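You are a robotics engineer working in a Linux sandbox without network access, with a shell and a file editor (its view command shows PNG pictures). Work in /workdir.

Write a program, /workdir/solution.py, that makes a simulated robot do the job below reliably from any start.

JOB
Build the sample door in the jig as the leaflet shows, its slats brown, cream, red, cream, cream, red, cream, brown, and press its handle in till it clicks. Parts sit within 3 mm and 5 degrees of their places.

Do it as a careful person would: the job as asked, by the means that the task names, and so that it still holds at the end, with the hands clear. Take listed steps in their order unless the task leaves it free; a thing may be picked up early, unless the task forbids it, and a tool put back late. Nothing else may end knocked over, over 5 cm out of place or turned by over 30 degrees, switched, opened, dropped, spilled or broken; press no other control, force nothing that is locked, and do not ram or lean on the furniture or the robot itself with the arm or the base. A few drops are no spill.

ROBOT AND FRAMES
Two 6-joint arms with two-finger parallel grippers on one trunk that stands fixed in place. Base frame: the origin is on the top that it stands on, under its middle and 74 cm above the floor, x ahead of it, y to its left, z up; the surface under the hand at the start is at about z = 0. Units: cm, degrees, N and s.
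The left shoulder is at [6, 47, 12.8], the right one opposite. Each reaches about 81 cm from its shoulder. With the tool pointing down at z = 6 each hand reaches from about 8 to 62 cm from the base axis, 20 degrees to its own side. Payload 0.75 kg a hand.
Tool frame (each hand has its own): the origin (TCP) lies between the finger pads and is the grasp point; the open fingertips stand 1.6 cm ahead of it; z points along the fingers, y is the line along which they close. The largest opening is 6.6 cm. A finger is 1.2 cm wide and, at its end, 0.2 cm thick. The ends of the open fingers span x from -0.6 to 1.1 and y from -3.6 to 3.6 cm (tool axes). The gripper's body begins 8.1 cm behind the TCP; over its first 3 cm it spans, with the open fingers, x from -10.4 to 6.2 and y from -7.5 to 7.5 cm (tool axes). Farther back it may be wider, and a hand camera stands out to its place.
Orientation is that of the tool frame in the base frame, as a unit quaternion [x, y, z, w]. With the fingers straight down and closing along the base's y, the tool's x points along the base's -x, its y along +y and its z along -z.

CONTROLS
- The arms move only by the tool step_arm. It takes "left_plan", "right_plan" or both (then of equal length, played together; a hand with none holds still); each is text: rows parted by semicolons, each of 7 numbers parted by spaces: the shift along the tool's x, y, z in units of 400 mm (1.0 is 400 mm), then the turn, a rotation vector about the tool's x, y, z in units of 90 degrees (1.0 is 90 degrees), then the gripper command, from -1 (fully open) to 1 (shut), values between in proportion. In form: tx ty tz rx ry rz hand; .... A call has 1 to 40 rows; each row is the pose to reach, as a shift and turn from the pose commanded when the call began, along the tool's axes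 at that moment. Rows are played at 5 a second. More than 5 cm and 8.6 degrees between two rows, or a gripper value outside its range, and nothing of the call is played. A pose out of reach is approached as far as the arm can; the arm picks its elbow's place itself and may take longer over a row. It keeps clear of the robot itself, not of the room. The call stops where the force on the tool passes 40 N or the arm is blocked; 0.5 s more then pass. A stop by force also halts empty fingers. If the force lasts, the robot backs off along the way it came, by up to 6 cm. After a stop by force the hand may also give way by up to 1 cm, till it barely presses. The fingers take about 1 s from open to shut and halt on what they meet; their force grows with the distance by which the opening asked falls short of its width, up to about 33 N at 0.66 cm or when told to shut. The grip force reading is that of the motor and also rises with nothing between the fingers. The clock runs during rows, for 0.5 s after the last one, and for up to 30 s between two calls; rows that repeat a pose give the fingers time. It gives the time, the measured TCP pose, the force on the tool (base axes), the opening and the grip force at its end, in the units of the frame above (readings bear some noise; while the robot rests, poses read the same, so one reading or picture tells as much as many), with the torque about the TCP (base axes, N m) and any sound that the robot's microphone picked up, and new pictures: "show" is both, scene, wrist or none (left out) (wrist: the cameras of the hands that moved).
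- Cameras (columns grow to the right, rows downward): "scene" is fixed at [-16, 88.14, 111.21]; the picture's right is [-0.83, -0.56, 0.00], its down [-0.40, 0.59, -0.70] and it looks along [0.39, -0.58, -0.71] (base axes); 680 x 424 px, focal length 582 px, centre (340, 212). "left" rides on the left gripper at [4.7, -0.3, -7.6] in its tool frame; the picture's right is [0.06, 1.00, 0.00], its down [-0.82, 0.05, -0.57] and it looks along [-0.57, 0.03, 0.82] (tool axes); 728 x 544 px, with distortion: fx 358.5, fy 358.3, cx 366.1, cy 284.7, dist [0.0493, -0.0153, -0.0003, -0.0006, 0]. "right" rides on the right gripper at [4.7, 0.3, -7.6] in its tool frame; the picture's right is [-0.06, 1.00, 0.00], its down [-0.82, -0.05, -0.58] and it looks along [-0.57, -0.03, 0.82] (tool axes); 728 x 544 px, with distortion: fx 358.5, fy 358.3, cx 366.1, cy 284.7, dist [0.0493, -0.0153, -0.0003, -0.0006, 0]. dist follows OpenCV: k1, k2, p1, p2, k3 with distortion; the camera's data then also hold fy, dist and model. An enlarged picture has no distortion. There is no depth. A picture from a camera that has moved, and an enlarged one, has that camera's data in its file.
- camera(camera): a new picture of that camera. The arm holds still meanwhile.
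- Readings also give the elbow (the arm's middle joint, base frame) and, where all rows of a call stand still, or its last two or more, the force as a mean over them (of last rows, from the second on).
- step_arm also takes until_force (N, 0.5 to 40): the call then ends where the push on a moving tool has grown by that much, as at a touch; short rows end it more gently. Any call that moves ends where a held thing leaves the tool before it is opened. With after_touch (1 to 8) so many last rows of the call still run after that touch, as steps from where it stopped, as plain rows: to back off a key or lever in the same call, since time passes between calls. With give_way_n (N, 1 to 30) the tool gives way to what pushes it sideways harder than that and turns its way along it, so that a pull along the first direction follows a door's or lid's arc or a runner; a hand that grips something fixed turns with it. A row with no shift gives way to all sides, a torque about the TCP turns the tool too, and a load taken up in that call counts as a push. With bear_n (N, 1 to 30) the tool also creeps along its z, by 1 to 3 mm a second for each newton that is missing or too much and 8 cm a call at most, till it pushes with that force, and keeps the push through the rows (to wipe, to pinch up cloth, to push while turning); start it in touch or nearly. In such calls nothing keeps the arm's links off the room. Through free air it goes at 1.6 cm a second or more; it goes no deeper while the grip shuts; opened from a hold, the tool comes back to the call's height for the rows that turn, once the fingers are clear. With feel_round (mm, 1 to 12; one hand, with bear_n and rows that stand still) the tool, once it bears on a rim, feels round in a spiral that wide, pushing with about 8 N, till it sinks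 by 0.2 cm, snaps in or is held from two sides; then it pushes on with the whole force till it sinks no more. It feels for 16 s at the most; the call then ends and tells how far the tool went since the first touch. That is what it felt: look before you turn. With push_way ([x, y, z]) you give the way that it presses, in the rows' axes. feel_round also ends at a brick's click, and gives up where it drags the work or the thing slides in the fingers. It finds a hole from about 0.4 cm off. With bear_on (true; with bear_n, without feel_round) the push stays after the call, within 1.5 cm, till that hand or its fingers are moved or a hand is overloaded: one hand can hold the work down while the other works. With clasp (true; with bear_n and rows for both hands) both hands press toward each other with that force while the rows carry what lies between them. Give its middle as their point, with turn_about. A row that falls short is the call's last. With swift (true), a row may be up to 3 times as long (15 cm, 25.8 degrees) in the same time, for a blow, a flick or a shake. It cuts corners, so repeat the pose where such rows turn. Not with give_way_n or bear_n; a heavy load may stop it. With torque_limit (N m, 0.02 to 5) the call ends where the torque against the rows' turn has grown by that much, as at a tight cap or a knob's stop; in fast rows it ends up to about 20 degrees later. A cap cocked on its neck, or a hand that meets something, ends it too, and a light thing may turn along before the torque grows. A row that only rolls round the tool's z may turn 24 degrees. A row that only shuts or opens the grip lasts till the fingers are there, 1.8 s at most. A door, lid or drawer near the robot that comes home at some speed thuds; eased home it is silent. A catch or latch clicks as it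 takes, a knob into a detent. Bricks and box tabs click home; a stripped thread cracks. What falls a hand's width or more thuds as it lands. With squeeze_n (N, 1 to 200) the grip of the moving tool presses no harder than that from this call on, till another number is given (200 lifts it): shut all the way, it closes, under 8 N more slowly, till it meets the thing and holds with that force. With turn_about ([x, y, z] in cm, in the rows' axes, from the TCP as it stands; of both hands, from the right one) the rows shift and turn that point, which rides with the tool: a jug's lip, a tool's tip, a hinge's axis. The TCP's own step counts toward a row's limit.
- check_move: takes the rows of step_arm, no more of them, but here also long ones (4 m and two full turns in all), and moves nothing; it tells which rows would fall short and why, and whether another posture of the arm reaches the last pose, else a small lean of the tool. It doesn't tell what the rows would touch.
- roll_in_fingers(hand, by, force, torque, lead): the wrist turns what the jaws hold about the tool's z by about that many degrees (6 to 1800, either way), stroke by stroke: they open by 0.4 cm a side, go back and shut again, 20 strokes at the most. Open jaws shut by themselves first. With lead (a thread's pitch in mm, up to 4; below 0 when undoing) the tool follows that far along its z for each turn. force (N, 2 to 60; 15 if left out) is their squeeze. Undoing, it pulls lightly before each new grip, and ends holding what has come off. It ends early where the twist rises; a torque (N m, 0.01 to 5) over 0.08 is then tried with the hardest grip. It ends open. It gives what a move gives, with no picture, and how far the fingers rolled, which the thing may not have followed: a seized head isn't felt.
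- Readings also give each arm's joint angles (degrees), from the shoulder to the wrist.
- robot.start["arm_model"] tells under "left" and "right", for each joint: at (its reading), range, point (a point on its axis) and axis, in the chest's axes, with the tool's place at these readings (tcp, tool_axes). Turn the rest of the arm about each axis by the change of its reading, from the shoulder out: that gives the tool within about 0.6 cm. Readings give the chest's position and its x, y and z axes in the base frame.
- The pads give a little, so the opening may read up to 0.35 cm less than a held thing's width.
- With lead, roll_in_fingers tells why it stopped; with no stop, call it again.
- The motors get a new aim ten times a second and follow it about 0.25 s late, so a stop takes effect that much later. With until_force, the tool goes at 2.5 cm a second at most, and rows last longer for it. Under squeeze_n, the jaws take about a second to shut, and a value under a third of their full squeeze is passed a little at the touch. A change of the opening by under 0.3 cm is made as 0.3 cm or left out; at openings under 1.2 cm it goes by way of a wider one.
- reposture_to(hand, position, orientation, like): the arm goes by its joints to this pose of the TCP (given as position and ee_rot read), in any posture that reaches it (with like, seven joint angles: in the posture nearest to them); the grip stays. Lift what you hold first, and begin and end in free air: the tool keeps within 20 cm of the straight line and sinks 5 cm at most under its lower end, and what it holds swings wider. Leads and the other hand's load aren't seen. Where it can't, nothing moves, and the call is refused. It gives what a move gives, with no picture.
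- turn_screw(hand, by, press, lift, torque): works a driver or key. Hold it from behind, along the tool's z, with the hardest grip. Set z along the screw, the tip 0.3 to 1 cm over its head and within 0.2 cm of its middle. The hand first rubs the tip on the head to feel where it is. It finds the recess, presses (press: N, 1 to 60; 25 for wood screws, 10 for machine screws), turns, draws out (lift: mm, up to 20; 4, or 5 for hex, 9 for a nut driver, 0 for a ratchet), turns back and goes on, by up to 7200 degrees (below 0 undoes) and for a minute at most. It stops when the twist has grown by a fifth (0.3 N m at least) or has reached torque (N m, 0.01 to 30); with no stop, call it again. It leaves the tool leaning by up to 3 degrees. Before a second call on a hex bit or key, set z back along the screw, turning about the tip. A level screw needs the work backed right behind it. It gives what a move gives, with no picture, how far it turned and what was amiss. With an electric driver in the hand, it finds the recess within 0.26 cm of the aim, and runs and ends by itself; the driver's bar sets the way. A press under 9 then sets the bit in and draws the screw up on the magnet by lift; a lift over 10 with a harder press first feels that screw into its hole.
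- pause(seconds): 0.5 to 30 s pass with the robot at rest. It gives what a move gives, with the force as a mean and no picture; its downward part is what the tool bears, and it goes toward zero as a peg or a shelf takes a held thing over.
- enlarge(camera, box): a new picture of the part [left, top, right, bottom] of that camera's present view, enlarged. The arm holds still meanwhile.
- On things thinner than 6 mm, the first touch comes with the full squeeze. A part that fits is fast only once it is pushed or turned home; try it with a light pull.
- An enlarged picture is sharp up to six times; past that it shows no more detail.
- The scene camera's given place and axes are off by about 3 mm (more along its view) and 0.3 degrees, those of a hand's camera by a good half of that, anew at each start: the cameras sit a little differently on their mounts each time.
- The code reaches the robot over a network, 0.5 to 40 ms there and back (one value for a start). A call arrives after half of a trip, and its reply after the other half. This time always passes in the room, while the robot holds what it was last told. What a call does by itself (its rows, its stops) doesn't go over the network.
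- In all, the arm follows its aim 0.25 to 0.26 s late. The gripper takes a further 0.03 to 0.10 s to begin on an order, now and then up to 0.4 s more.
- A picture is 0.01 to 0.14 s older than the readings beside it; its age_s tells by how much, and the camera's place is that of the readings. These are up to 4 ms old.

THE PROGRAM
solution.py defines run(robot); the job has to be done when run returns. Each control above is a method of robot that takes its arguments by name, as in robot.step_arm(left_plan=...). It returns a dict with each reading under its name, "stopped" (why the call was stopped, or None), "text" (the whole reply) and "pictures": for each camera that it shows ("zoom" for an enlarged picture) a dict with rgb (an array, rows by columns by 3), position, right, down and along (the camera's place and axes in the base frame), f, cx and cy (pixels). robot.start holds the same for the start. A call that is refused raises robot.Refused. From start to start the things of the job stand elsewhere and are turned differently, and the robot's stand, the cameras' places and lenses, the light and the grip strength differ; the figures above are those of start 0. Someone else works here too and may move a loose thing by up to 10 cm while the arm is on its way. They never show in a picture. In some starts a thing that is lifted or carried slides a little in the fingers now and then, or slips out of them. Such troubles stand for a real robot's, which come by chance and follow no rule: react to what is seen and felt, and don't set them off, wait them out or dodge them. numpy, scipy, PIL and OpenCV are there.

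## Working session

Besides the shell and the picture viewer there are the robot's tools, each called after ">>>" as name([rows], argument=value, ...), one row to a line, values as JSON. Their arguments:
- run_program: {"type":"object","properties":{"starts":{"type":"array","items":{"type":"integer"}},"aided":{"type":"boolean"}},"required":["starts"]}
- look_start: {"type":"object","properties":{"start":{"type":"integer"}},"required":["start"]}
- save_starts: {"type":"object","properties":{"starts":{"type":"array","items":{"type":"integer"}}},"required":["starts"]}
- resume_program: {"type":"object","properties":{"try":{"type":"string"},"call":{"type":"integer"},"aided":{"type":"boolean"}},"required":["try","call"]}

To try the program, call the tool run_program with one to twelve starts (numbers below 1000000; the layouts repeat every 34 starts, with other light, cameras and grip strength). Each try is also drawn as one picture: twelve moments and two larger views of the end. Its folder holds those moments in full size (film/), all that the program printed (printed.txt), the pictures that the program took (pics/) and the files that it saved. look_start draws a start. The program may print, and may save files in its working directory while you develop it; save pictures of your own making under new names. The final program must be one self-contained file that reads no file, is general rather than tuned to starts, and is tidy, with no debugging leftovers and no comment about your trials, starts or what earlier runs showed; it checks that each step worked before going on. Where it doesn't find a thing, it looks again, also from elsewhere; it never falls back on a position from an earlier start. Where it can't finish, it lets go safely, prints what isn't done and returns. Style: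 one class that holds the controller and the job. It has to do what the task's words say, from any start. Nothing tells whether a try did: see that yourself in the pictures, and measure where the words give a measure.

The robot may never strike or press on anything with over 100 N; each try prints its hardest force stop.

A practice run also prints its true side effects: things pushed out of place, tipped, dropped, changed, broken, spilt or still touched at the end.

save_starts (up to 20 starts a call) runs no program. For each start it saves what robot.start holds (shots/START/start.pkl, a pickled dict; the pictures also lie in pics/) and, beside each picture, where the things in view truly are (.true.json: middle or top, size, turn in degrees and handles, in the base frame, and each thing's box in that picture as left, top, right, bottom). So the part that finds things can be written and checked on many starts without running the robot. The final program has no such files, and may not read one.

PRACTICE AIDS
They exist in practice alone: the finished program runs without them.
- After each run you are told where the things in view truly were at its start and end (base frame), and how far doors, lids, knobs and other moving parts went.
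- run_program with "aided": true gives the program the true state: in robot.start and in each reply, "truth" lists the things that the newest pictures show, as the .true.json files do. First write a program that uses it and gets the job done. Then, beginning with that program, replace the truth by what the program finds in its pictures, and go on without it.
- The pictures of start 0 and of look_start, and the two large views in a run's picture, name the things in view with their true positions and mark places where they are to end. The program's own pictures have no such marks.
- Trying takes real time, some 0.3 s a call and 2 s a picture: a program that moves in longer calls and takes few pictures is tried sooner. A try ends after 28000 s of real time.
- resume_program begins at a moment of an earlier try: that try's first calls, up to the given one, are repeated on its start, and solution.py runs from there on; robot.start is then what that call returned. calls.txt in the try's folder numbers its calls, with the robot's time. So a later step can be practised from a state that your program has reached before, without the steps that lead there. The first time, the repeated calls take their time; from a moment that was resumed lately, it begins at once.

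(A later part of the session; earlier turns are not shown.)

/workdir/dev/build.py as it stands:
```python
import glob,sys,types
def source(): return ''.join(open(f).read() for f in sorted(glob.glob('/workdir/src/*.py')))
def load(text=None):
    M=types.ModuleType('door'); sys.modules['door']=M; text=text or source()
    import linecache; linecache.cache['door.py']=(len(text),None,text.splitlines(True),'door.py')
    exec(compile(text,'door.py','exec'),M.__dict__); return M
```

```bash
cd /workdir; cat src/b_vision.py
```

```text
# ---------------------------------------------------------------- fitting shapes to pictures

def view_of(picture):
    tone = cv2.GaussianBlur(16 * np.sqrt(picture["rgb"].astype(np.float32)), (0, 0), 0.7)
    lens = picture.get("dist")
    return Record(rgb=picture["rgb"], tone=tone, size=np.array(tone.shape[1::-1]), screens=[],
                  pose=frame(picture["position"], [picture[axis] for axis in ("right", "down", "along")]),
                  focal=np.array([picture["f"], picture.get("fy", picture["f"])]),
                  centre=np.array([picture["cx"], picture["cy"]]) - 0.5, lens=np.zeros(4) if lens is None else lens[:4])


def project(view, points, pose=None):
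    """The pixels of points; those behind the camera land far outside the picture."""
    local = carry(inverse(view.pose if pose is None else pose), points)
    x, y = np.moveaxis(local[..., :2] / np.maximum(local[..., 2:], 0.5), -1, 0)
    k1, k2, p1, p2 = view.lens
    r = np.minimum(x * x + y * y, 2.5)
    scale = 1 + k1 * r + k2 * r * r
    bent = np.stack([x * scale + 2 * p1 * x * y + p2 * (r + 2 * x * x),
                     y * scale + 2 * p2 * x * y + p1 * (r + 2 * y * y)], -1)
    return np.where(local[..., 2:] > 0.5, bent * view.focal + view.centre, -1e4)


def in_picture(view, pixels, border=3):
    return ((pixels > border) & (pixels < view.size - border)).all(-1)


def sample(image, pixels):
    places = pixels.reshape(len(pixels), -1, 2).astype(np.float32)
    values = cv2.remap(image, places, None, cv2.INTER_LINEAR, borderMode=cv2.BORDER_REPLICATE)
    return values.reshape(*pixels.shape[:-1], -1)


def screens_of(view, bodies):
    return solids([(view.pose @ T, boxes) for T, boxes in view.screens] + [(b.pose, b.shape.boxes) for b in bodies])


def freedom(movers, about, spread):
    """Lets views and bodies move together in the frame about, by six standard deviations or a matrix root."""
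    root = np.diag(spread)[:, np.nonzero(spread)[0]] if np.ndim(spread) == 1 else spread
    return Record(movers=movers, about=about.copy(), root=np.array(root, float))


def visible_sites(view, bodies, others, freedoms):
    """The edge pieces that a view should show, and how each freedom moves them across themselves, in pixels."""
    packed, rows = screens_of(view, bodies + others), []
    for number, body in enumerate(bodies):
        sites, R = body.shape.sites, body.pose[:3, :3]
        middle, half = carry(body.pose, sites.middle), sites.half @ R.T
        ends = np.stack([middle - half, middle + half])
        pixels = project(view, ends)
        seen = in_picture(view, pixels).all(0) & (length(pixels[1] - pixels[0]) > 1.5)
        for end in ends:
            seen[seen] = ~hidden(packed, (end + 0.06 * sites.out @ R.T)[seen], view.pose[:3, 3])
        middle, along = middle[seen], (pixels[1] - pixels[0])[seen] / 2
        pixel, normal = project(view, middle), unit(along[:, ::-1] * (-1, 1))
        pull = np.stack([((project(view, middle + 1e-3 * e) - pixel) * normal).sum(-1) * 1e3 for e in np.eye(3)], -1)
        slopes = []
        for free in freedoms:
            sign = any(m is body for m in free.movers) - any(m is view for m in free.movers)
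            twist = np.radians(np.cross(middle - free.about[:3, 3], pull))
            slopes.append(sign * np.hstack([pull @ free.about[:3, :3], twist @ free.about[:3, :3]]) @ free.root)
        rows.append((pixel, along, normal, np.hstack(slopes), length(pull), sites.edge[seen] + 1000 * number))
    return Record(**dict(zip(("pixel", "along", "normal", "slope", "scale", "edge"), map(np.concatenate, zip(*rows)))))


def edge_strength(view, sites, offsets):
    """The colour step across each site at these offsets, with only its peaks kept apart, in units of the noise."""
    line = sites.pixel[:, None] + np.linspace(-1, 1, 7)[:, None] * sites.along[:, None]
    across = offsets[:, None] * sites.normal[:, None]
    sides = [sample(view.tone, line[:, None] + (across + side * sites.normal[:, None])[:, :, None]).mean(2)
             for side in (-0.75, 0.75)]
    strength = length(sides[1] - sides[0]) / view.noise
    peak = np.zeros(strength.shape, bool)
    peak[:, 1:-1] = (strength[:, 1:-1] >= strength[:, 2:]) & (strength[:, 1:-1] > strength[:, :-2])
    return strength, peak & in_picture(view, sites.pixel[:, None] + across, 1)


def edge_candidates(view, sites):
    """For each edge of the shapes, the straight lines in the picture that it may be."""
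    reach = int(np.clip(3 * length(sites.slope).max(), 5, 70))
    strength, peak = edge_strength(view, sites, np.arange(-reach, reach + 1.0))
    evidence = np.where(peak, np.clip(np.log(strength / 2.5 + 1e-6), -0.5, 1.6), -0.5)
    evidence = np.maximum(evidence, maximum_filter(evidence, (1, 3)) * 0.8 - 0.1)
    evidence = np.pad(evidence, ((0, 0), (reach + 2, reach + 2)), constant_values=-0.5)
    lines = []
    for edge in np.unique(sites.edge):
        index = np.nonzero(sites.edge == edge)[0]
        slope, run = sites.slope[index[[0, -1]]], length(sites.pixel[index] - sites.pixel[index[0]])
        spread, swing = length(slope.mean(0)) + 1, length(slope[1] - slope[0]) / 2 + 0.3
        offset, tilt = np.meshgrid(*[np.arange(-n, n + 1) for n in np.minimum([3 * spread, 3 * swing], reach).astype(int)])
        place = offset[..., None] + tilt[..., None] * (2 * run / max(run[-1], 1e-6) - 1)
        score = evidence[index, np.rint(place).astype(int) + 2 * reach + 2].sum(-1) * 2.2 / len(index) ** 0.5
        rank = score - 0.5 * (offset / spread) ** 2 - 0.5 * (tilt / swing) ** 2
        good = (rank == maximum_filter(rank, (5, 3))) & (score > 0.7)
        best = np.argsort(-rank[good])[:7]
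        if len(best):
            lines.append(Record(slope=slope, ends=np.stack([offset - tilt, offset + tilt], -1)[good][best],
                                score=score[good][best], noise=0.9 + 0.03 * spread + 0.015 * sites.scale[index].mean()))
    return lines


def best_match(lines, start, width=150):
    """Beam search for the choice of lines that one motion explains best."""
    mean, spread, score = -start[None], np.eye(len(start))[None], np.zeros(1)
    for line in sorted(lines, key=lambda line: -line.score.max()):
        cross = spread @ line.slope.T
        weight = inverse(line.slope @ cross + line.noise ** 2 * np.eye(2))
        miss = line.ends - (mean @ line.slope.T)[:, None]
        gain = (line.score - 0.5 * (miss @ weight * miss).sum(-1)
                + 0.5 * np.log(np.linalg.det(weight) * line.noise ** 4)[:, None])
        sure = (np.linalg.det(weight) * line.noise ** 4 > 0.1) & (gain.max(1) > 0)
        options = score[:, None] + np.c_[np.where(sure, -1e3, 0), np.where(gain > -4, gain, -1e3)]
        keep = np.argsort(-options.ravel())[:width]
        parent, choice = np.divmod(keep[options.ravel()[keep] > options.max() - 40], options.shape[1])
        blend = (cross @ weight)[parent] * (choice > 0)[:, None, None]
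        mean = mean[parent] + (blend @ miss[parent, choice - 1][..., None])[..., 0]
        spread, score = spread[parent] - blend @ np.swapaxes(cross[parent], 1, 2), options[parent, choice]
    return start + mean[0]


def fit_edges(views, bodies, others, freedoms):
    """Moves views and bodies, as their freedoms allow, till the bodies' edges lie on those in the pictures.

    The other bodies only hide edges. Each body gets the number of its pieces of edge that were in view and the
    share of them that was found; each freedom gets its step and the covariance that is left of that step.
    """
    starts = {id(mover): (mover, mover.pose.copy()) for free in freedoms for mover in free.movers}
    cuts = np.cumsum([0] + [free.root.shape[1] for free in freedoms])
    state = np.zeros(cuts[-1])
    offsets = np.arange(-4, 4.1, 0.5)
    for view in views:
        view.noise = max(1.0, np.median(length(view.tone[::5, 2::5] - view.tone[::5, :-2:5])) * 0.5)
    for tolerance in (None, None, 1.5, 1.0, 0.7, 0.7):
        sights = [(view, visible_sites(view, bodies, others, freedoms)) for view in views]
        sights = [(view, sites) for view, sites in sights if len(sites.edge)]
        if tolerance is None:
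            state = best_match([line for sight in sights for line in edge_candidates(*sight)], state)
        else:
            normal, pull, tally = np.eye(len(state)), -state, np.zeros((2, len(bodies)))
            for view, sites in sights:
                strength, peak = edge_strength(view, sites, offsets)
                noise = tolerance * (0.8 + 0.01 * sites.scale)
                near = peak * np.minimum(strength, 8) / (1 + (offsets / noise[:, None]) ** 2)
                pick = np.clip(near.argmax(1), 1, len(offsets) - 2)
                low, top, high = (strength[np.arange(len(pick)), pick + k] for k in (-1, 0, 1))
                miss = offsets[pick] + np.clip(0.25 * (low - high) / np.minimum(low - 2 * top + high, -1e-6), -0.5, 0.5)
                real = np.clip(top / 3 - 0.6, 0, 1) * peak.any(1)
                weight = real / (noise ** 2 + miss ** 2)
                normal += sites.slope.T @ (sites.slope * weight[:, None])
                pull += sites.slope.T @ (weight * miss)
                found = (real > 0.3) & (abs(miss) < 2 * noise)
                tally += [np.bincount(sites.edge // 1000, w, len(bodies)) for w in (None, found)]
            state = state + np.linalg.solve(normal, pull)
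        for mover, pose in starts.values():
            mover.pose = pose
        for free, a, b in zip(freedoms, cuts, cuts[1:]):
            free.step = free.root @ state[a:b]
            for mover in free.movers:
                mover.pose = free.about @ pose_of(free.step) @ inverse(free.about) @ mover.pose
    for free, a, b in zip(freedoms, cuts, cuts[1:]):
        free.left = free.root @ inverse(normal)[a:b, a:b] @ free.root.T
    for body, shown, found in zip(bodies, *tally):
        body.shown, body.found = shown, found / max(shown, 1)


# ---------------------------------------------------------------- finding things in a picture

EDGE_BINS = 12
# How much lighter, redder and yellower than the bench each stuff looks, as logarithms.
TINTS = {
    "bench": box((-1.2, 0.17), (-0.09, 0.055), 0.13),
    "cream": box((0.11, 1), (-0.17, 0.08), (-0.11, 0.3)),
    "red": box((-1.5, 0.2), (0.28, 1), (-0.2, 0.4)),
    "brown": box((-2, -0.2), (0.05, 0.28), (-0.2, 0.2)),
    "oak": box((-1.3, -0.04), (0.025, 0.22), (-0.2, 0.17)),
    "brass": box(3, (-0.3, 0.6), (0.25, 3)),
    "green": box((-1.3, 0.2), (-0.7, -0.16), 0.3),
    "paper": box((-0.45, 1.5), (-0.3, 0.02), (-0.7, -0.1)),
}
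STUFFS = {"slat": ("cream", "red", "brown"), "rail": ("oak",), "slotted rail": ("oak",), "stile": ("oak",),
          "handle": ("brass",), "stand": ("green",), "jig": ("green",), "leaflet": ("paper",)}


def on_level(view, pixels, height):
    """The points at this height that the pixels show; rays that never get there land far away."""
    matrix = np.array([[view.focal[0], 0, view.centre[0]], [0, view.focal[1], view.centre[1]], [0, 0, 1]])
    flat = cv2.undistortPoints(pixels.reshape(-1, 1, 2).astype(float), matrix, np.array(view.lens, float))[:, 0]
    rays = (np.c_[flat, np.ones(len(flat))] @ view.pose[:3, :3].T).reshape(pixels.shape[:-1] + (3,))
    return view.pose[:3, 3] + rays * (height - view.pose[2, 3]) / np.minimum(rays[..., 2:], -1e-3)


def on_bench(points):
    return (abs(points[..., :2] - (28, 0)) < (42, 62)).all(-1)


def tints_of(view, bench):
    """How much lighter, redder and yellower each pixel is than the bench around it; bench marks every fourth pixel."""
    red, green, blue = np.moveaxis(2 * np.log(view.tone + 8), -1, 0)
    tints = np.dstack([green, red - green, green - blue])
    coarse, unclipped = tints[2::4, 2::4], view.tone[2::4, 2::4, 0] < 252
    wooden = bench & unclipped & (coarse[..., 1] > 0.02) & (coarse[..., 2] > 0.03)
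    base = np.zeros_like(coarse) + np.median(coarse[wooden] if wooden.any() else coarse.reshape(-1, 3), 0)
    for spread, dark, light in ((16, -0.6, 0.4), (9, -0.3, 0.2), (6, -0.17, 0.12)):
        off = coarse - base
        off[..., 1:] *= unclipped[..., None]
        plain = bench & (abs(off[..., 1:]) < (0.04, 0.08)).all(-1) & (off[..., 0] > dark) & (off[..., 0] < light)
        sums = np.dstack([off, np.ones_like(off[..., 0])]) * plain[..., None]
        near, wide = (cv2.GaussianBlur(sums, (0, 0), s) for s in (spread, 20))
        base += np.dstack([near[..., :1] / (near[..., 3:] + 0.02), wide[..., 1:3] / (wide[..., 3:] + 0.02)])
    tints -= cv2.resize(base, view.size)
    tints[..., 1] = np.where(view.tone[..., 0] < 252, tints[..., 1], np.maximum(tints[..., 1], 0))
    return tints


def likeness(tints, stuff):
    """From 1 where the tints lie well within those of this stuff to -1 where they lie well outside."""
    low, high = TINTS[stuff]
    return np.clip((np.minimum(tints - low, high - tints) / (0.08, 0.025, 0.05)).min(-1), -1, 1)


def look_up(view, points):
    x, y = np.moveaxis(np.rint(project(view, points)).clip(0, view.size - 1).astype(int), -1, 0)
    return view.tints[y, x], view.free[y, x]


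def hollow_score(view, model, poses):
    """From 1 where a shape's slot or groove shows dark between its lips to -1 where it should show and doesn't."""
    spots = [(x, y, model.half[2]) for y in (0, -0.6, 0.6) for x in np.linspace(-0.9, 0.9, 8) * model.hollow]
    tints, seen = (a.reshape(len(poses), 3, 8, -1) for a in look_up(view, carry(poses, spots)))
    darker = tints[:, 1:, :, 0].min(1) - tints[:, 0, :, 0]
    facing = unit(carry(inverse(poses), view.pose[None, :3, 3]))[:, 0, 2]
    return (np.clip(darker / 0.12 - 1, -1, 1) * seen.all((1, 3))).mean(1) * np.clip(facing / 0.25 - 0.6, 0, 1)


def shows_slot(view, pose):
    """Whether a rail in this pose has a slot in its top, or None where a close view doesn't tell."""
    spots = carry(pose, [(x, y, 1.5) for y in (0, -0.6, 0.6) for x in np.linspace(-2.7, 2.7, 10)])
    pixels, eye = project(view, spots), view.pose[:3, 3]
    seen = (in_picture(view, pixels) & ~hidden(screens_of(view, []), spots, eye)).reshape(3, -1).all(0)
    if seen.sum() < 3 or unit(eye - pose[:3, 3]) @ pose[:3, 2] < 0.3:
        return None
    slot, *lips = sample(view.tone, pixels[:, None]).sum((1, 2)).reshape(3, -1)[:, seen]
    return np.median(slot / np.minimum(*lips)) < 0.92


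def outline_score(view, model, stuffs, poses):
    """For poses of a shape: how well the picture bears them out, the stuff that fits best and the share in view."""
    sites = model.sites
    middle, half, out = sites.middle[sites.convex], sites.half[sites.convex], sites.out[sites.convex]
    facing = unit(carry(inverse(poses), view.pose[None, :3, 3]) - middle) * out
    which, site = np.nonzero(facing.max(-1) > 0)
    front, back = facing[which, site].max(-1), facing[which, site].min(-1)
    centres, halves, outs = (carry(poses, points)[which, site] for points in (middle, middle + half, middle + 0.3 * out))
    centre, along = project(view, centres), project(view, halves) - project(view, centres)
    x, y = np.rint(centre).clip(0, view.size - 1).astype(int).T
    edge = view.edges[np.rint(np.arctan2(along[:, 1], along[:, 0]) / np.pi * EDGE_BINS).astype(int) % EDGE_BINS, y, x]
    weight = np.minimum(length(along) / 2.5, 1) * np.minimum(front / 0.3, 1) * np.where(half[site, 0] > 0, 1, 1.5)
    tints, free = look_up(view, outs)
    rim = weight * view.free[y, x] * free * (back < 0) * (centres[:, 2] < 8)

    def mean(values, weights):
        return np.bincount(which, values * weights, len(poses)) / (np.bincount(which, weights, len(poses)) + 1.5)
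    top, seen = look_up(view, carry(poses, top_of(model, poses[0])))
    fills = np.array([(likeness(top, stuff) * seen).sum(1) / (seen.sum(1) + 1.5) for stuff in stuffs])
    around = np.max([likeness(tints, ground) for ground in view.grounds], 0)
    score = 2 * mean(edge, weight * view.free[y, x]) + 1.5 * fills.max(0) + mean(around, rim)
    score += 0.7 * hollow_score(view, model, poses) if model.hollow else 0
    return score / 4.5, fills.argmax(0), mean(view.free[y, x], weight)


def prepare_search(view, bodies, ledges=()):
    """Gives a view its line segments and maps of its edges, its tints and what the bodies and the robot leave free.

    The bodies' green tops at the heights in ledges count as free, too.
    """
    grid, packed = np.stack(np.meshgrid(*[np.arange(2, n, 4) for n in view.size]), -1), screens_of(view, bodies)

    def open_down_to(height):
        return ~hidden(packed, on_level(view, grid, height).reshape(-1, 3), view.pose[:3, 3]).reshape(grid.shape[:2])
    areas = [open_down_to(0)] + [open_down_to(height + 0.05) & ~open_down_to(height - 0.05) for height in ledges]
    areas = [cv2.erode(area.astype(np.uint8), np.ones((3, 3))) for area in areas]
    view.tints = tints_of(view, (areas[0] > 0) & on_bench(on_level(view, grid, 0)))
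    view.grounds = ("bench", "green") if ledges else ("bench",)
    view.free = cv2.resize(sum(areas), view.size, interpolation=cv2.INTER_NEAREST) > 0
    view.free[:3], view.free[-3:], view.free[:, :3], view.free[:, -3:] = False, False, False, False
    gx, gy = (cv2.Sobel(view.tone, -1, *order, scale=1.5 / 8) for order in ((1, 0), (0, 1)))
    maps, steps, total = [], np.linspace(-3.5, 3.5, 15), np.ones((1, 3))
    for angle in np.arange(EDGE_BINS) * np.pi / EDGE_BINS:
        cos, sin, streak = float(np.cos(angle)), float(np.sin(angle)), np.zeros((9, 9), np.float32)
        np.add.at(streak, tuple(np.rint(4 + np.outer((sin, cos), steps)).astype(int)), 1 / len(steps))
        across, along = (np.sqrt(cv2.transform(cv2.filter2D(a * gx + b * gy, -1, streak) ** 2, total))
                         for a, b in ((-sin, cos), (cos, sin)))
        ridge = across - 0.7 * cv2.GaussianBlur(across, (0, 0), 3.0) - along
        evidence = np.clip(np.log(np.maximum(ridge, 1e-3) / 1.5), -1, 1.2)
        maps.append(np.maximum(evidence, cv2.dilate(evidence, np.ones((3, 3))) - 0.4))
    view.edges = np.array(maps)
    finder = cv2.createLineSegmentDetector(quant=1.2)
    found = [finder.detect(view.tone[..., k].astype(np.uint8))[0] for k in (0, 2)]
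    segments = np.concatenate([np.zeros((0, 1, 4))] + [lines for lines in found if lines is not None]).reshape(-1, 2, 2)
    middle = segments.mean(1).astype(int).clip(0, view.size - 1)
    view.segments = segments[view.free[middle[:, 1], middle[:, 0]] & (length(segments[:, 1] - segments[:, 0]) > 18)]


def guesses(view, model, rest):
    """Poses of a resting shape that put one of its long edges on a line segment of the picture, from either end."""
    sites, segments, poses = model.sites, np.concatenate([view.segments, view.segments[:, ::-1]]), []
    for edge in np.unique(sites.edge[sites.convex & (sites.half[:, 0] > 0)]):
        middles, halves = sites.middle[sites.edge == edge], sites.half[sites.edge == edge]
        half = halves.sum(0) / 0.72
        ends = carry(rest, middles.mean(0) + np.array([-half, half]))
        for start, stop in (ends, ends[::-1]) if half[0] > 0.6 * model.half[0] else ():
            first, share = on_level(view, segments[:, 0], start[2]), np.ones(len(segments))
            for _ in range(3):
                run = on_level(view, segments[:, 1], start[2] + np.minimum(share, 1)[:, None] * (stop[2] - start[2])) - first
                share = length(run) / length(stop - start)
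            found = shift(*first.T) @ turn("z", heading_of(run) - heading_of(stop - start)) @ shift(*-start)
            poses.append(found[(share > 0.2) & (share < 1.15) & on_bench(found[:, :3, 3])])
    return np.concatenate(poses)


def polish(view, kind, rest, poses, random):
    """Moves places on the bench to where the picture bears a resting thing out best; gives them as sightings."""
    model, stuffs, sway = SHAPES[kind], STUFFS[kind], (np.arange(24) % 2)[:, None]
    for scale in (1, 0.6, 0.3, 0.15):
        along, across, angle = random.normal(0, scale, (3, 24, len(poses))) * (np.arange(24) > 0)[:, None]
        tries = poses @ shift(1.6 * along * (1 - 0.8 * sway), 0.25 * across * sway, 0) @ turn("z", 1.5 * angle * sway)
        rated = [a.reshape(24, -1) for a in outline_score(view, model, stuffs, tries.reshape(-1, 4, 4) @ rest)]
        best = (rated[0] + 0.3 * np.minimum(rated[2], 0.6)).argmax(0)
        poses, scores, choices, shares = (a[best, np.arange(len(poses))] for a in (tries, *rated))
    ranks = scores + 0.6 * shares - 0.005 * length(poses[:, :3, 3] - view.pose[:3, 3])
    return [Record(kind=kind, shape=model, pose=pose @ rest, stuff=stuffs[choice], score=score, share=share, rank=rank,
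                   inspected=False, examined=False)
            for pose, choice, score, share, rank in zip(poses, choices, scores, shares, ranks)]


def search(view, kind, rest, random, count=20):
    """The likely sightings of a resting thing in a prepared view."""
    poses, best = guesses(view, SHAPES[kind], rest) if len(view.segments) else [], []
    if len(poses):
        top, seen = look_up(view, carry(poses @ rest, top_of(SHAPES[kind], rest)[::4]))
        poses = poses[np.max([((likeness(top, stuff) > 0) * seen).sum(1) for stuff in STUFFS[kind]], 0) >= 2]
    if len(poses):
        score, _, share = outline_score(view, SHAPES[kind], STUFFS[kind], poses @ rest)
        rank = score + 0.3 * np.minimum(share, 0.6)
        while len(best) < count and rank.max() > 0.25:
            best.append(poses[rank.argmax()])
            near = inverse(best[-1]) @ poses
            rank[(abs(near[:, :2, 3]) < (3, 0.5)).all(1) & (near[:, 0, 0] > 0.995)] = -np.inf
    return polish(view, kind, rest, np.array(best), random) if best else []


def covered(view, thing, others):
    """The share of a thing's top that lies, in the picture, within the other things."""
    if not others:
        return 0.0
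    eye, spots = view.pose[:3, 3], carry(thing.pose, top_of(thing.shape, thing.pose))
    beyond = eye + (spots - eye) * (1 + 8 / length(spots - eye))[:, None]
    return hidden(solids([(other.pose, other.shape.bounds + [[-0.2], [0.2]]) for other in others]), beyond, eye).mean()


def overlap(view, thing, other):
    return max(covered(view, thing, [other]), covered(view, other, [thing]))
```

View /tmp/m1.png

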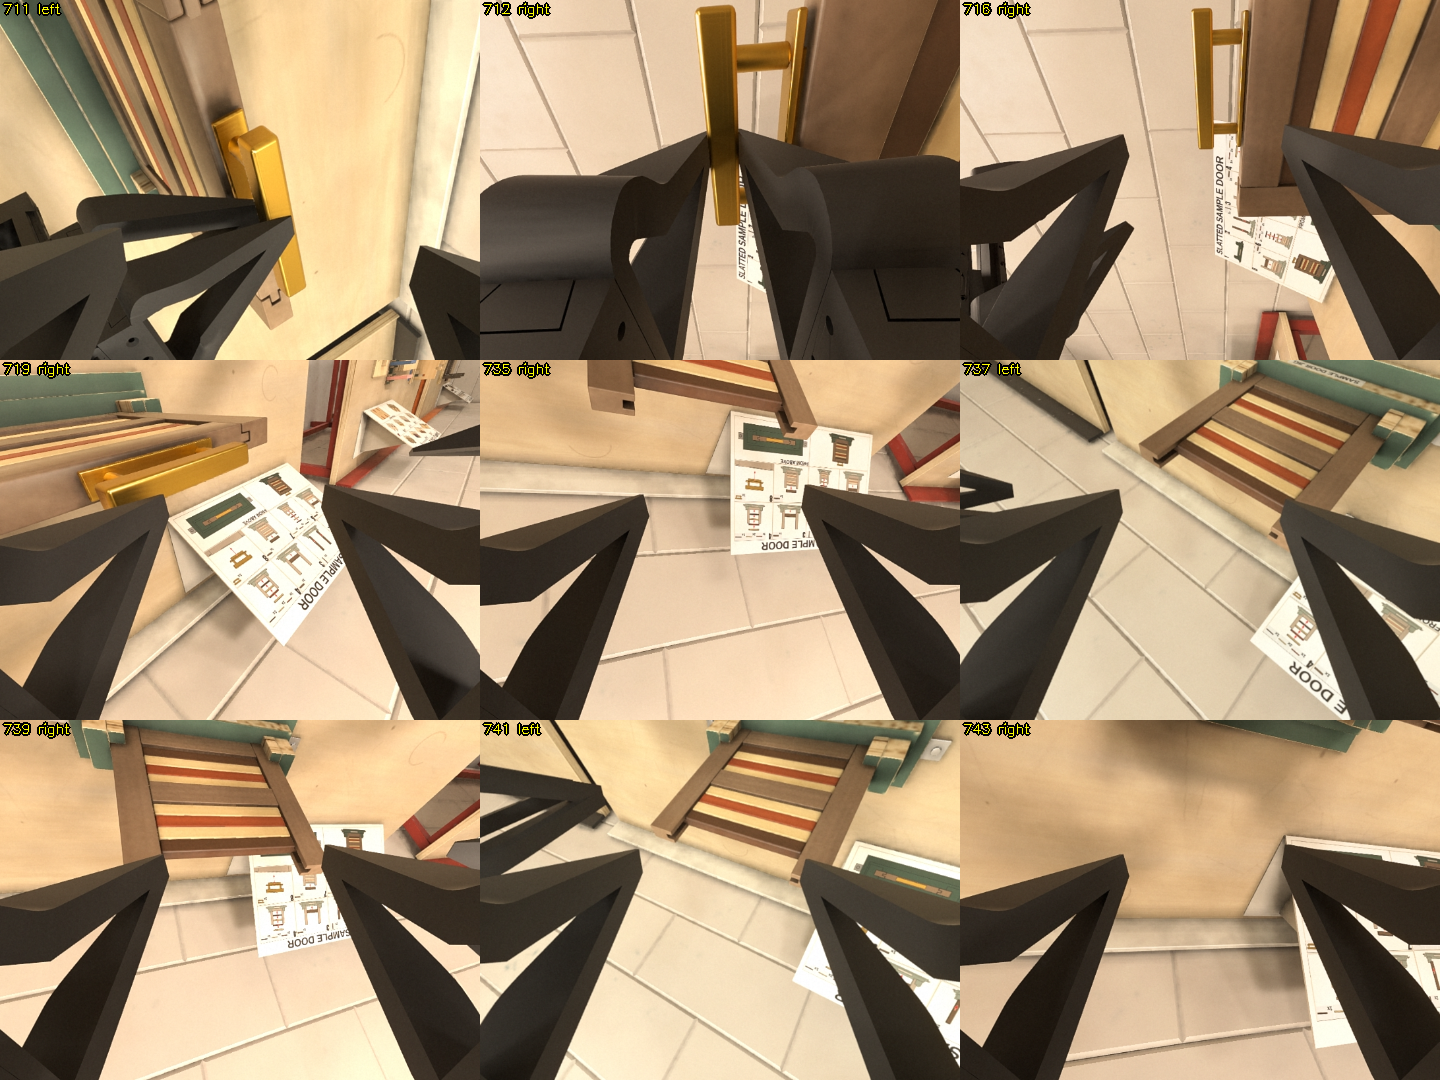

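```bash
cd /workdir; cat dev/harness.py; cat dev/ck.py; cat dev/lg.sh; cat dev/final.py; cat dev/edit.py; sed -n 725,745p runs/039_start97/calls.txt | cut -c1-260
```

```text
import sys,os,time,pickle,builtins,traceback,numpy as np
sys.path.insert(0,'/workdir/dev')
import build
np.set_printoptions(suppress=True,linewidth=220,precision=2)
class Wrap:
    def __init__(s,robot):
        s._r=robot; s.start=robot.start; s.Refused=robot.Refused; s.n=0; s.calls=[]; s.truth=robot.start.get('truth'); s.time=0; s.real=0
    def __getattr__(s,name):
        f=getattr(s._r,name)
        def call(**k):
            t=time.time(); r=f(**k); s.n+=1; s.real+=time.time()-t; s.time=r.get('time_s',s.time)
            if r.get('truth'): s.truth=r['truth']
            s.calls.append((s.n,name,k,{a:b for a,b in r.items() if a!='pictures'})); return r
        return call
LOG=None
def log(*a):
    global LOG
    LOG=LOG or open('dev.txt','w'); builtins.print(*a,file=LOG,flush=True)
def truth_things(w):
    t=w.truth
    return t['things'] if isinstance(t,dict) else t
def parts_from_truth(M,things):
    out=[]; fx=[]
    for t in things:
        n=t['name']; x,y,z=t['centre']; T=M.shift(x,y,0)@M.turn('z',t['yaw'])
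        if n=='leaflet':
            fx=[(T@M.turn('z',180)@M.shift(0,9.6,0)@M.turn('x',27),M.box(21.5,(-15,0.2),(0,30))),(np.eye(4),M.box((x+10,100),100,(0,100)))]; continue
        kind='slat' if 'slat' in n else 'slotted rail' if 'slotted' in n else 'rail' if 'rail' in n else 'stile' if 'stile' in n else 'handle'
        sh=M.SHAPES[kind]
        T=T@M.shift(0,0,sh.half[2]) if kind not in('stile','handle') else T@M.shift(0,0,.95)@M.turn('z',90)@M.turn('x',-90) if kind=='stile' else T@M.shift(0,0,.68)@M.turn('x',92)
        out.append(M.Record(kind=kind,wood=n.split()[0] if kind=='slat' else 'brass' if kind=='handle' else 'oak',shape=sh,pose=T))
    return out,fx
def places(M,jig):
    out=[('stile','oak',jig@M.turn('z',a)@M.shift(M.POCKET_MIDDLE,0,12.82)@M.turn('y',-90)) for a in(0,180)]; z=3.
    for k,w in[('rail','oak')]+[('slat',w) for w in'walnut maple cherry maple'.split()]+[('rail','oak')]+[('slat',w) for w in'maple cherry maple walnut'.split()]+[('slotted rail','oak')]:
        h=M.SHAPES[k].half[2]; out.append((k,w,jig@M.shift(0,0,z+h))); z+=2*h
    return out+[('handle','brass',jig@M.shift(0,0,z+1.05))]
import cv2,show
def instrument(M,w):
    """logs fits and steps"""
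    fit=M.fit_edges; M.NFIT=0; os.makedirs('fits',exist_ok=True)
    def fit_edges(views,bodies,others,freedoms,*a,**k):
        M.NFIT+=1; tones=[v.tone for v in views]
        if M.SAVE:
            big=[{k:v.__dict__.pop(k) for k in('tone','tints','edges','free') if k in v.__dict__} for v in views]
            blob=pickle.dumps((views,bodies,others,freedoms))
            for v,t in zip(views,big): v.__dict__.update(t)
        t=time.time(); r=fit(views,bodies,others,freedoms,*a,**k)
        log(f'  fit {M.NFIT} call {w.n}',' '.join(f'{b.shown:.0f}:{b.found:.2f}' for b in bodies),'|',' '.join(str(f.step) for f in freedoms[:M.NSTEP]),'%.1fs'%(time.time()-t))
        fresh=M.LASTFIT!=w.n; M.LASTFIT=w.n
        if M.SAVE and fresh and bodies[0].found<0.8 and bodies[0].shown>0: open(f'fits/{M.NFIT:03d}.pkl','wb').write(blob)
        if M.SAVE and (fresh or bodies[0].found>0.6): cv2.imwrite(f'fits/{M.NFIT:03d}.jpg',np.hstack([cv2.resize(show.overlay(M,v,bodies,others),(728,544)) for v in views]))
        return r
    M.fit_edges=fit_edges; M.SAVE=True; M.NSTEP=3; M.LASTFIT=-1
    def wrap(name,after=None):
        f=getattr(M.DoorBuilder,name)
        def g(s,*a,**k):
            if not after: log(name,[x if isinstance(x,str) else getattr(x,'kind','') for x in a if isinstance(x,str) or hasattr(x,'kind')],'call',w.n,'t',w.time,'real',round(w.real))
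            n=w.n; r=f(s,*a,**k)
            if after: after(s,r,w.n-n,*a)
            return r
        setattr(M.DoorBuilder,name,g)
    for n in('inspect','examine','drag','pick','hand_over','watch','confirm','press','put_down','finish','straighten','square','step_aside'): wrap(n)
    M.DoorBuilder.trace=lambda s,*a: log('  trace',*[np.round(x,2) if isinstance(x,(float,list,np.ndarray)) else x for x in a])
    M.print=lambda *a: (log('PRINT',*a),builtins.print(*a))
    wrap('sight_built',lambda s,r,n,*a: log('  heights',r))
    adv=M.DoorBuilder.advance
    def advance(s):
        checkpoint(s,w,str(w.n),quiet=True); log('STEP',len(s.built),s.holder(),'call',w.n,'t',w.time)
        if s.confirmed>=getattr(M,'STOP',99): raise RuntimeError('enough')
        adv(s)
    M.DoorBuilder.advance=advance
    def settled(s,r,n,h,tool,*a): d,an=M.apart(s.tool(h),tool); log(f'  settle {h[0]} {r:.2f} n={n} {d:.2f} {an:.2f}')
    wrap('settle',settled)
    wrap('grip',lambda s,r,n,h,o: log(f'  grip {h[0]} {o:.1f} -> {s.width(h)} F {s.reading[h+"_grip_force"]} n={n}'))
    def sent(s,r,n,h,*a):
        if not r: log('  STOP',h,'call',w.n,s.read_joints(h).round(),s.tool(h)[:3,3].round(),s.reading['stopped'],[l for l in s.reading['text'].split('\n') if l and not l.startswith(('left_','right_','chest','time','stops so far')) and 'joints allow a turn' not in l])
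        else:
            l=[l for l in s.reading['text'].split('\n') if l and not l.startswith(('left_','right_','chest','time','stops so far')) and 'joints allow a turn' not in l]
            if l: log('  note',l)
    wrap('send',sent)
def checkpoint(d,w,name,extra=None,quiet=False):
    for a in d.arms.values(): a.lens.rgb=a.lens.tone=None
    st={k:v for k,v in d.__dict__.items() if k not in('robot','reading','probe','start','survey')}; pickle.dump((st,extra,w.n),open(f'ck_{name}.pkl','wb'))
    if not quiet: log('CHECKPOINT',name,'call',w.n)
def restore(d,path):
    st,extra,n=pickle.load(open(path,'rb')); d.__dict__.update(st); return extra
def true_parts(M,st):
    import json
    return parts_from_truth(M,json.load(open(f'/workdir/shots/{st%34}/pics/000_scene.true.json'))['things'])[0]
def compare(M,d,T):
    out=[]; used=set(); E=[]
    for t in T:
        stuff={'walnut':'brown','maple':'cream','cherry':'red'}.get(t.wood,t.wood)
        p=min(d.loose,key=lambda p:M.length(p.pose[:2,3]-t.pose[:2,3]),default=None); e=p.pose[:2,3]-t.pose[:2,3] if p else np.array([99,99])
        if M.length(e)>4: out.append(f'MISSED {t.kind} {stuff} {t.pose[:2,3]}'); continue
        used.add(id(p)); E.append([*e,p.rank])
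        if (p.kind,p.stuff)!=(t.kind,stuff): out.append(f'WRONG {t.kind} {stuff} as {p.kind} {p.stuff} {t.pose[:2,3]} r{p.rank:.2f}')
        elif p.kind in('stile','handle') and p.pose[:3,2]@t.pose[:3,2]<0: out.append(f'FLIP {p.kind}')
    out+=[f'EXTRA {p.kind} {p.stuff} {p.pose[:2,3]} r{p.rank:.2f}' for p in d.loose if id(p) not in used]
    E=np.array(E).reshape(-1,3); m=np.median(E[:,:2],0)
    return f'offset {m} worst {M.length(E[:,:2]-m).max(initial=0):.1f} minrank {E[:,2].min(initial=9):.2f} '+'; '.join(out)
def keep_views(M):
    f=M.DoorBuilder.take_picture; V=[]
    def g(s,*a,**k):
        v=f(s,*a,**k); V.append(M.Record(**{a:b for a,b in v.__dict__.items() if a!='tone'})); return v
    M.DoorBuilder.take_picture=g; return V
def droppy(M,w,st,p):
    rnd=np.random.default_rng(st+int(time.time())%1000*1000); play,note,follow=M.DoorBuilder.play,M.DoorBuilder.note_hold,M.DoorBuilder.follow; S={'left':None,'n':set()}
    def note_hold(s,hand,part,*a):
        note(s,hand,part,*a); step=len(s.built)
        S['left']=rnd.uniform(3,45) if step not in S['n'] and rnd.random()<p*(1 if part.kind=='slat' else 1.6) else None
    def f(s,hand,way):
        S['on']=True
        try: return follow(s,hand,way)
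        finally: S['on']=False
    def g(s,hand,joints):
        arm=s.arms[hand]
        if not(S.get('on') and arm.held and S['left']): return play(s,hand,joints)
        P=np.vstack([s.tool(hand)[:3,3],M.link_poses(s.shoulder(hand),joints)[2][:,:3,3]]); c=np.cumsum(M.length(np.diff(P,axis=0)))
        if c[-1]<S['left']: S['left']-=c[-1]; return play(s,hand,joints)
        k=int(np.searchsorted(c,S['left']))+1; S['left']=None; S['n'].add(len(s.built))
        play(s,hand,joints[:k]); T=s.tool(hand)@arm.held.grasp
        log('  DROP',arm.held.kind,'call',w.n,T[:3,3].round(),T[:3,0].round(1),'jig',s.jig.pose[:2,3].round())
        s.grip(hand,6.6); s.send(hand,[arm.aim]*3)
        if abs(s.tool(hand)[2,1])>.75: s.send(hand,[arm.aim@M.shift(0,0,-2.5)]*3)
        s.grip(hand,0); return False
    M.DoorBuilder.play,M.DoorBuilder.note_hold,M.DoorBuilder.follow=g,note_hold,f
def main(M,robot,resume=None,save=True,tweak=None,drop=0):
    w=Wrap(robot); instrument(M,w); M.SAVE=save; st=int(os.getcwd().split('start')[-1].split('_')[0])
    if drop: droppy(M,w,st,drop)
    try:
        if resume:
            ck=pickle.load(open(f'/workdir/runs/{resume[0]}/ck_{resume[1]}.pkl','rb')); d=M.DoorBuilder.__new__(M.DoorBuilder); d.__dict__.update(ck[0]); d.robot=w; d.reading=robot.start; w.n=ck[2]; d.survey=lambda:None
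            upgrade(M,d)
            if tweak: tweak(d)
        else:
            d=M.DoorBuilder(w); sv=d.survey
            def survey(): sv(); log('SURVEY',w.time,d.jig.pose[:2,3],compare(M,d,true_parts(M,st)),list(d.fixtures))
            d.survey=survey
        d.build()
    except Exception: log(traceback.format_exc())
    log('end',w.time,round(w.real)); pickle.dump(w.calls,open('calls.pkl','wb'))
def upgrade(M,d):
    for t in d.things()+[a.held for a in d.arms.values() if a.held]: t.shape=M.SHAPES[t.kind]
    d.__dict__.setdefault('confirmed',len(d.built)); d.__dict__.setdefault('clicked',False); d.__dict__.setdefault('surveyed',True); d.__dict__.setdefault('failed_grasps',[])
    d.disturbed=bool(d.disturbed)
    for t in d.things()+[a.held for a in d.arms.values() if a.held]: t.__dict__.setdefault('examined',False)
    for a in d.arms.values():
        if a.held:
            a.held.__dict__.setdefault('in_hand',a.held.grasp); a.held.hold.__dict__.setdefault('margin',1); a.held.hold.__dict__.setdefault('middle',M.grasps_for(a.held.kind)[0].middle)
import pickle,numpy as np,sys,glob
sys.path.insert(0,'/workdir/dev'); import build,harness; M=build.load()
np.set_printoptions(suppress=True,precision=2,linewidth=200)
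def calls(run): return pickle.load(open(f'/workdir/runs/{run}/calls.pkl','rb'))
def load(run,n):
    ck=pickle.load(open(f'/workdir/runs/{run}/ck_{n}.pkl','rb')); d=M.DoorBuilder.__new__(M.DoorBuilder); d.__dict__.update(ck[0])
    d.reading=reading(run,n); harness.upgrade(M,d)
    return d
def reading(run,n): return [r for m,name,k,r in calls(run) if m<=n and 'left_position' in r][-1]
import json,cv2,show
def pictures(run):
    F=sorted(f for f in glob.glob(f'/workdir/runs/{run}/pics/*.png') if not f.split('/')[-1].startswith('000_')); F.sort(key=lambda f:int(f.split('/')[-1].split('_')[0]))
    C=[(n,k['camera'],name) for n,name,k,r in calls(run) if name in('camera','enlarge')]
    assert len(F)==len(C),(len(F),len(C))
    return {n:(h,f) for (n,h,_),f in zip(C,F)}
def view_at(d,run,n,P=None,C=None):
    h,f=(P or pictures(run))[n]; j=json.load(open(f[:-4]+'.json')); j['rgb']=cv2.imread(f)[...,::-1].copy()
    d.reading=[r for m,name,k,r in (C or calls(run)) if m<=n and 'left_position' in r][-1]
    class R:
        camera=staticmethod(lambda camera:dict(pictures={camera:j}))
    d.robot=R; return d.take_picture(h)
#!/bin/bash
# lg.sh run [from call] [to call] : compact log
grep -v "^  fit\|^  settle\|^  grip\|stops so far: [0-9]*, the hardest at [0-9]* N'\]$" /workdir/runs/$1/dev.txt | cut -c1-230 | sed -e 's/ real [0-9]*//' | awk '/^STEP/{printf "\n%s |",$0;next}{gsub(/ t [0-9.]+/,"");printf " %s;",$0}'; echo
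import sys,re; sys.path.insert(0,'/workdir/dev'); import build
s=build.source()
s=s.replace('''
    def trace(self, *args):
        pass
''','')
s=''.join(l for l in s.splitlines(True) if 'self.trace(' not in l)
assert 'trace' not in s
open('/workdir/solution.py','w').write(s); compile(s,'solution.py','exec'); print(len(s.splitlines()),'lines')
"""edit.py: reads stdin with blocks '@@ file' followed by defs; replaces same-named defs (top level or methods) or appends."""
import sys,re,ast,textwrap
def spans(text):
    out={}; L=text.splitlines(True)
    starts=[(i,m) for i,l in enumerate(L) if (m:=re.match(r'^(    )?def (\w+)',l))]
    top=None
    for i,m in starts:
        ind=len(m.group(1) or '')
        if ind==4:
            k=i
            while k>=0 and not re.match(r'^(def|class) ',L[k]): k-=1
            if k>=0 and L[k].startswith('def'): continue
        j=i+1
        while j<len(L) and (not L[j].strip() or len(L[j])-len(L[j].lstrip())>ind): j+=1
        while not L[j-1].strip(): j-=1
        out[(ind,m.group(2))]=(i,j)
    return out,L
import glob
for block in re.split(r'^@@ *',sys.stdin.read(),flags=re.M)[1:]:
    head,body=block.split('\n',1); head=head.split(); S,B=spans(body); after=head[0] if head else None
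    if after=='delete':
        for name in head[1:]:
            for f in sorted(glob.glob('/workdir/src/*.py')):
                s,L=spans(open(f).read())
                for k in[(0,name),(4,name)]:
                    if k in s:
                        a,b=s[k]
                        while a>0 and not L[a-1].strip(): a-=1
                        open(f,'w').write(''.join(L[:a]+L[b:])); print('deleted',name)
        continue
    for key,(i,j) in sorted(S.items(),key=lambda t:t[1]):
        new=B[i:j]; done=False
        for f in sorted(glob.glob('/workdir/src/*.py')):
            s,L=spans(open(f).read())
            if key in s: a,b=s[key]; open(f,'w').write(''.join(L[:a]+new+L[b:])); done=True; break
        if not done:
            for f in sorted(glob.glob('/workdir/src/*.py')):
                s,L=spans(open(f).read())
                if (key[0],after) in s: a,b=s[(key[0],after)]; open(f,'w').write(''.join(L[:b]+['\n']*(1 if key[0] else 2)+new+L[b:])); done=True; break
        if not done: print('NOT PLACED',key)
        after=key[1]
725 1084.9 s step_arm
726 1085.9 s step_arm
727 1087.0 s step_arm
728 1088.1 s step_arm
729 1089.3 s step_arm
730 1090.5 s step_arm
731 1091.6 s step_arm
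732 1094.1 s step_arm
733 1098.3 s step_arm
734 1100.6 s step_arm
735 1100.6 s camera
736 1104.3 s step_arm
737 1104.3 s camera
738 1106.2 s step_arm
739 1106.2 s camera
740 1107.9 s step_arm
741 1107.9 s camera
742 1111.7 s step_arm
743 1111.7 s camera
744 1116.2 s step_arm
745 1121.2 s step_arm
```

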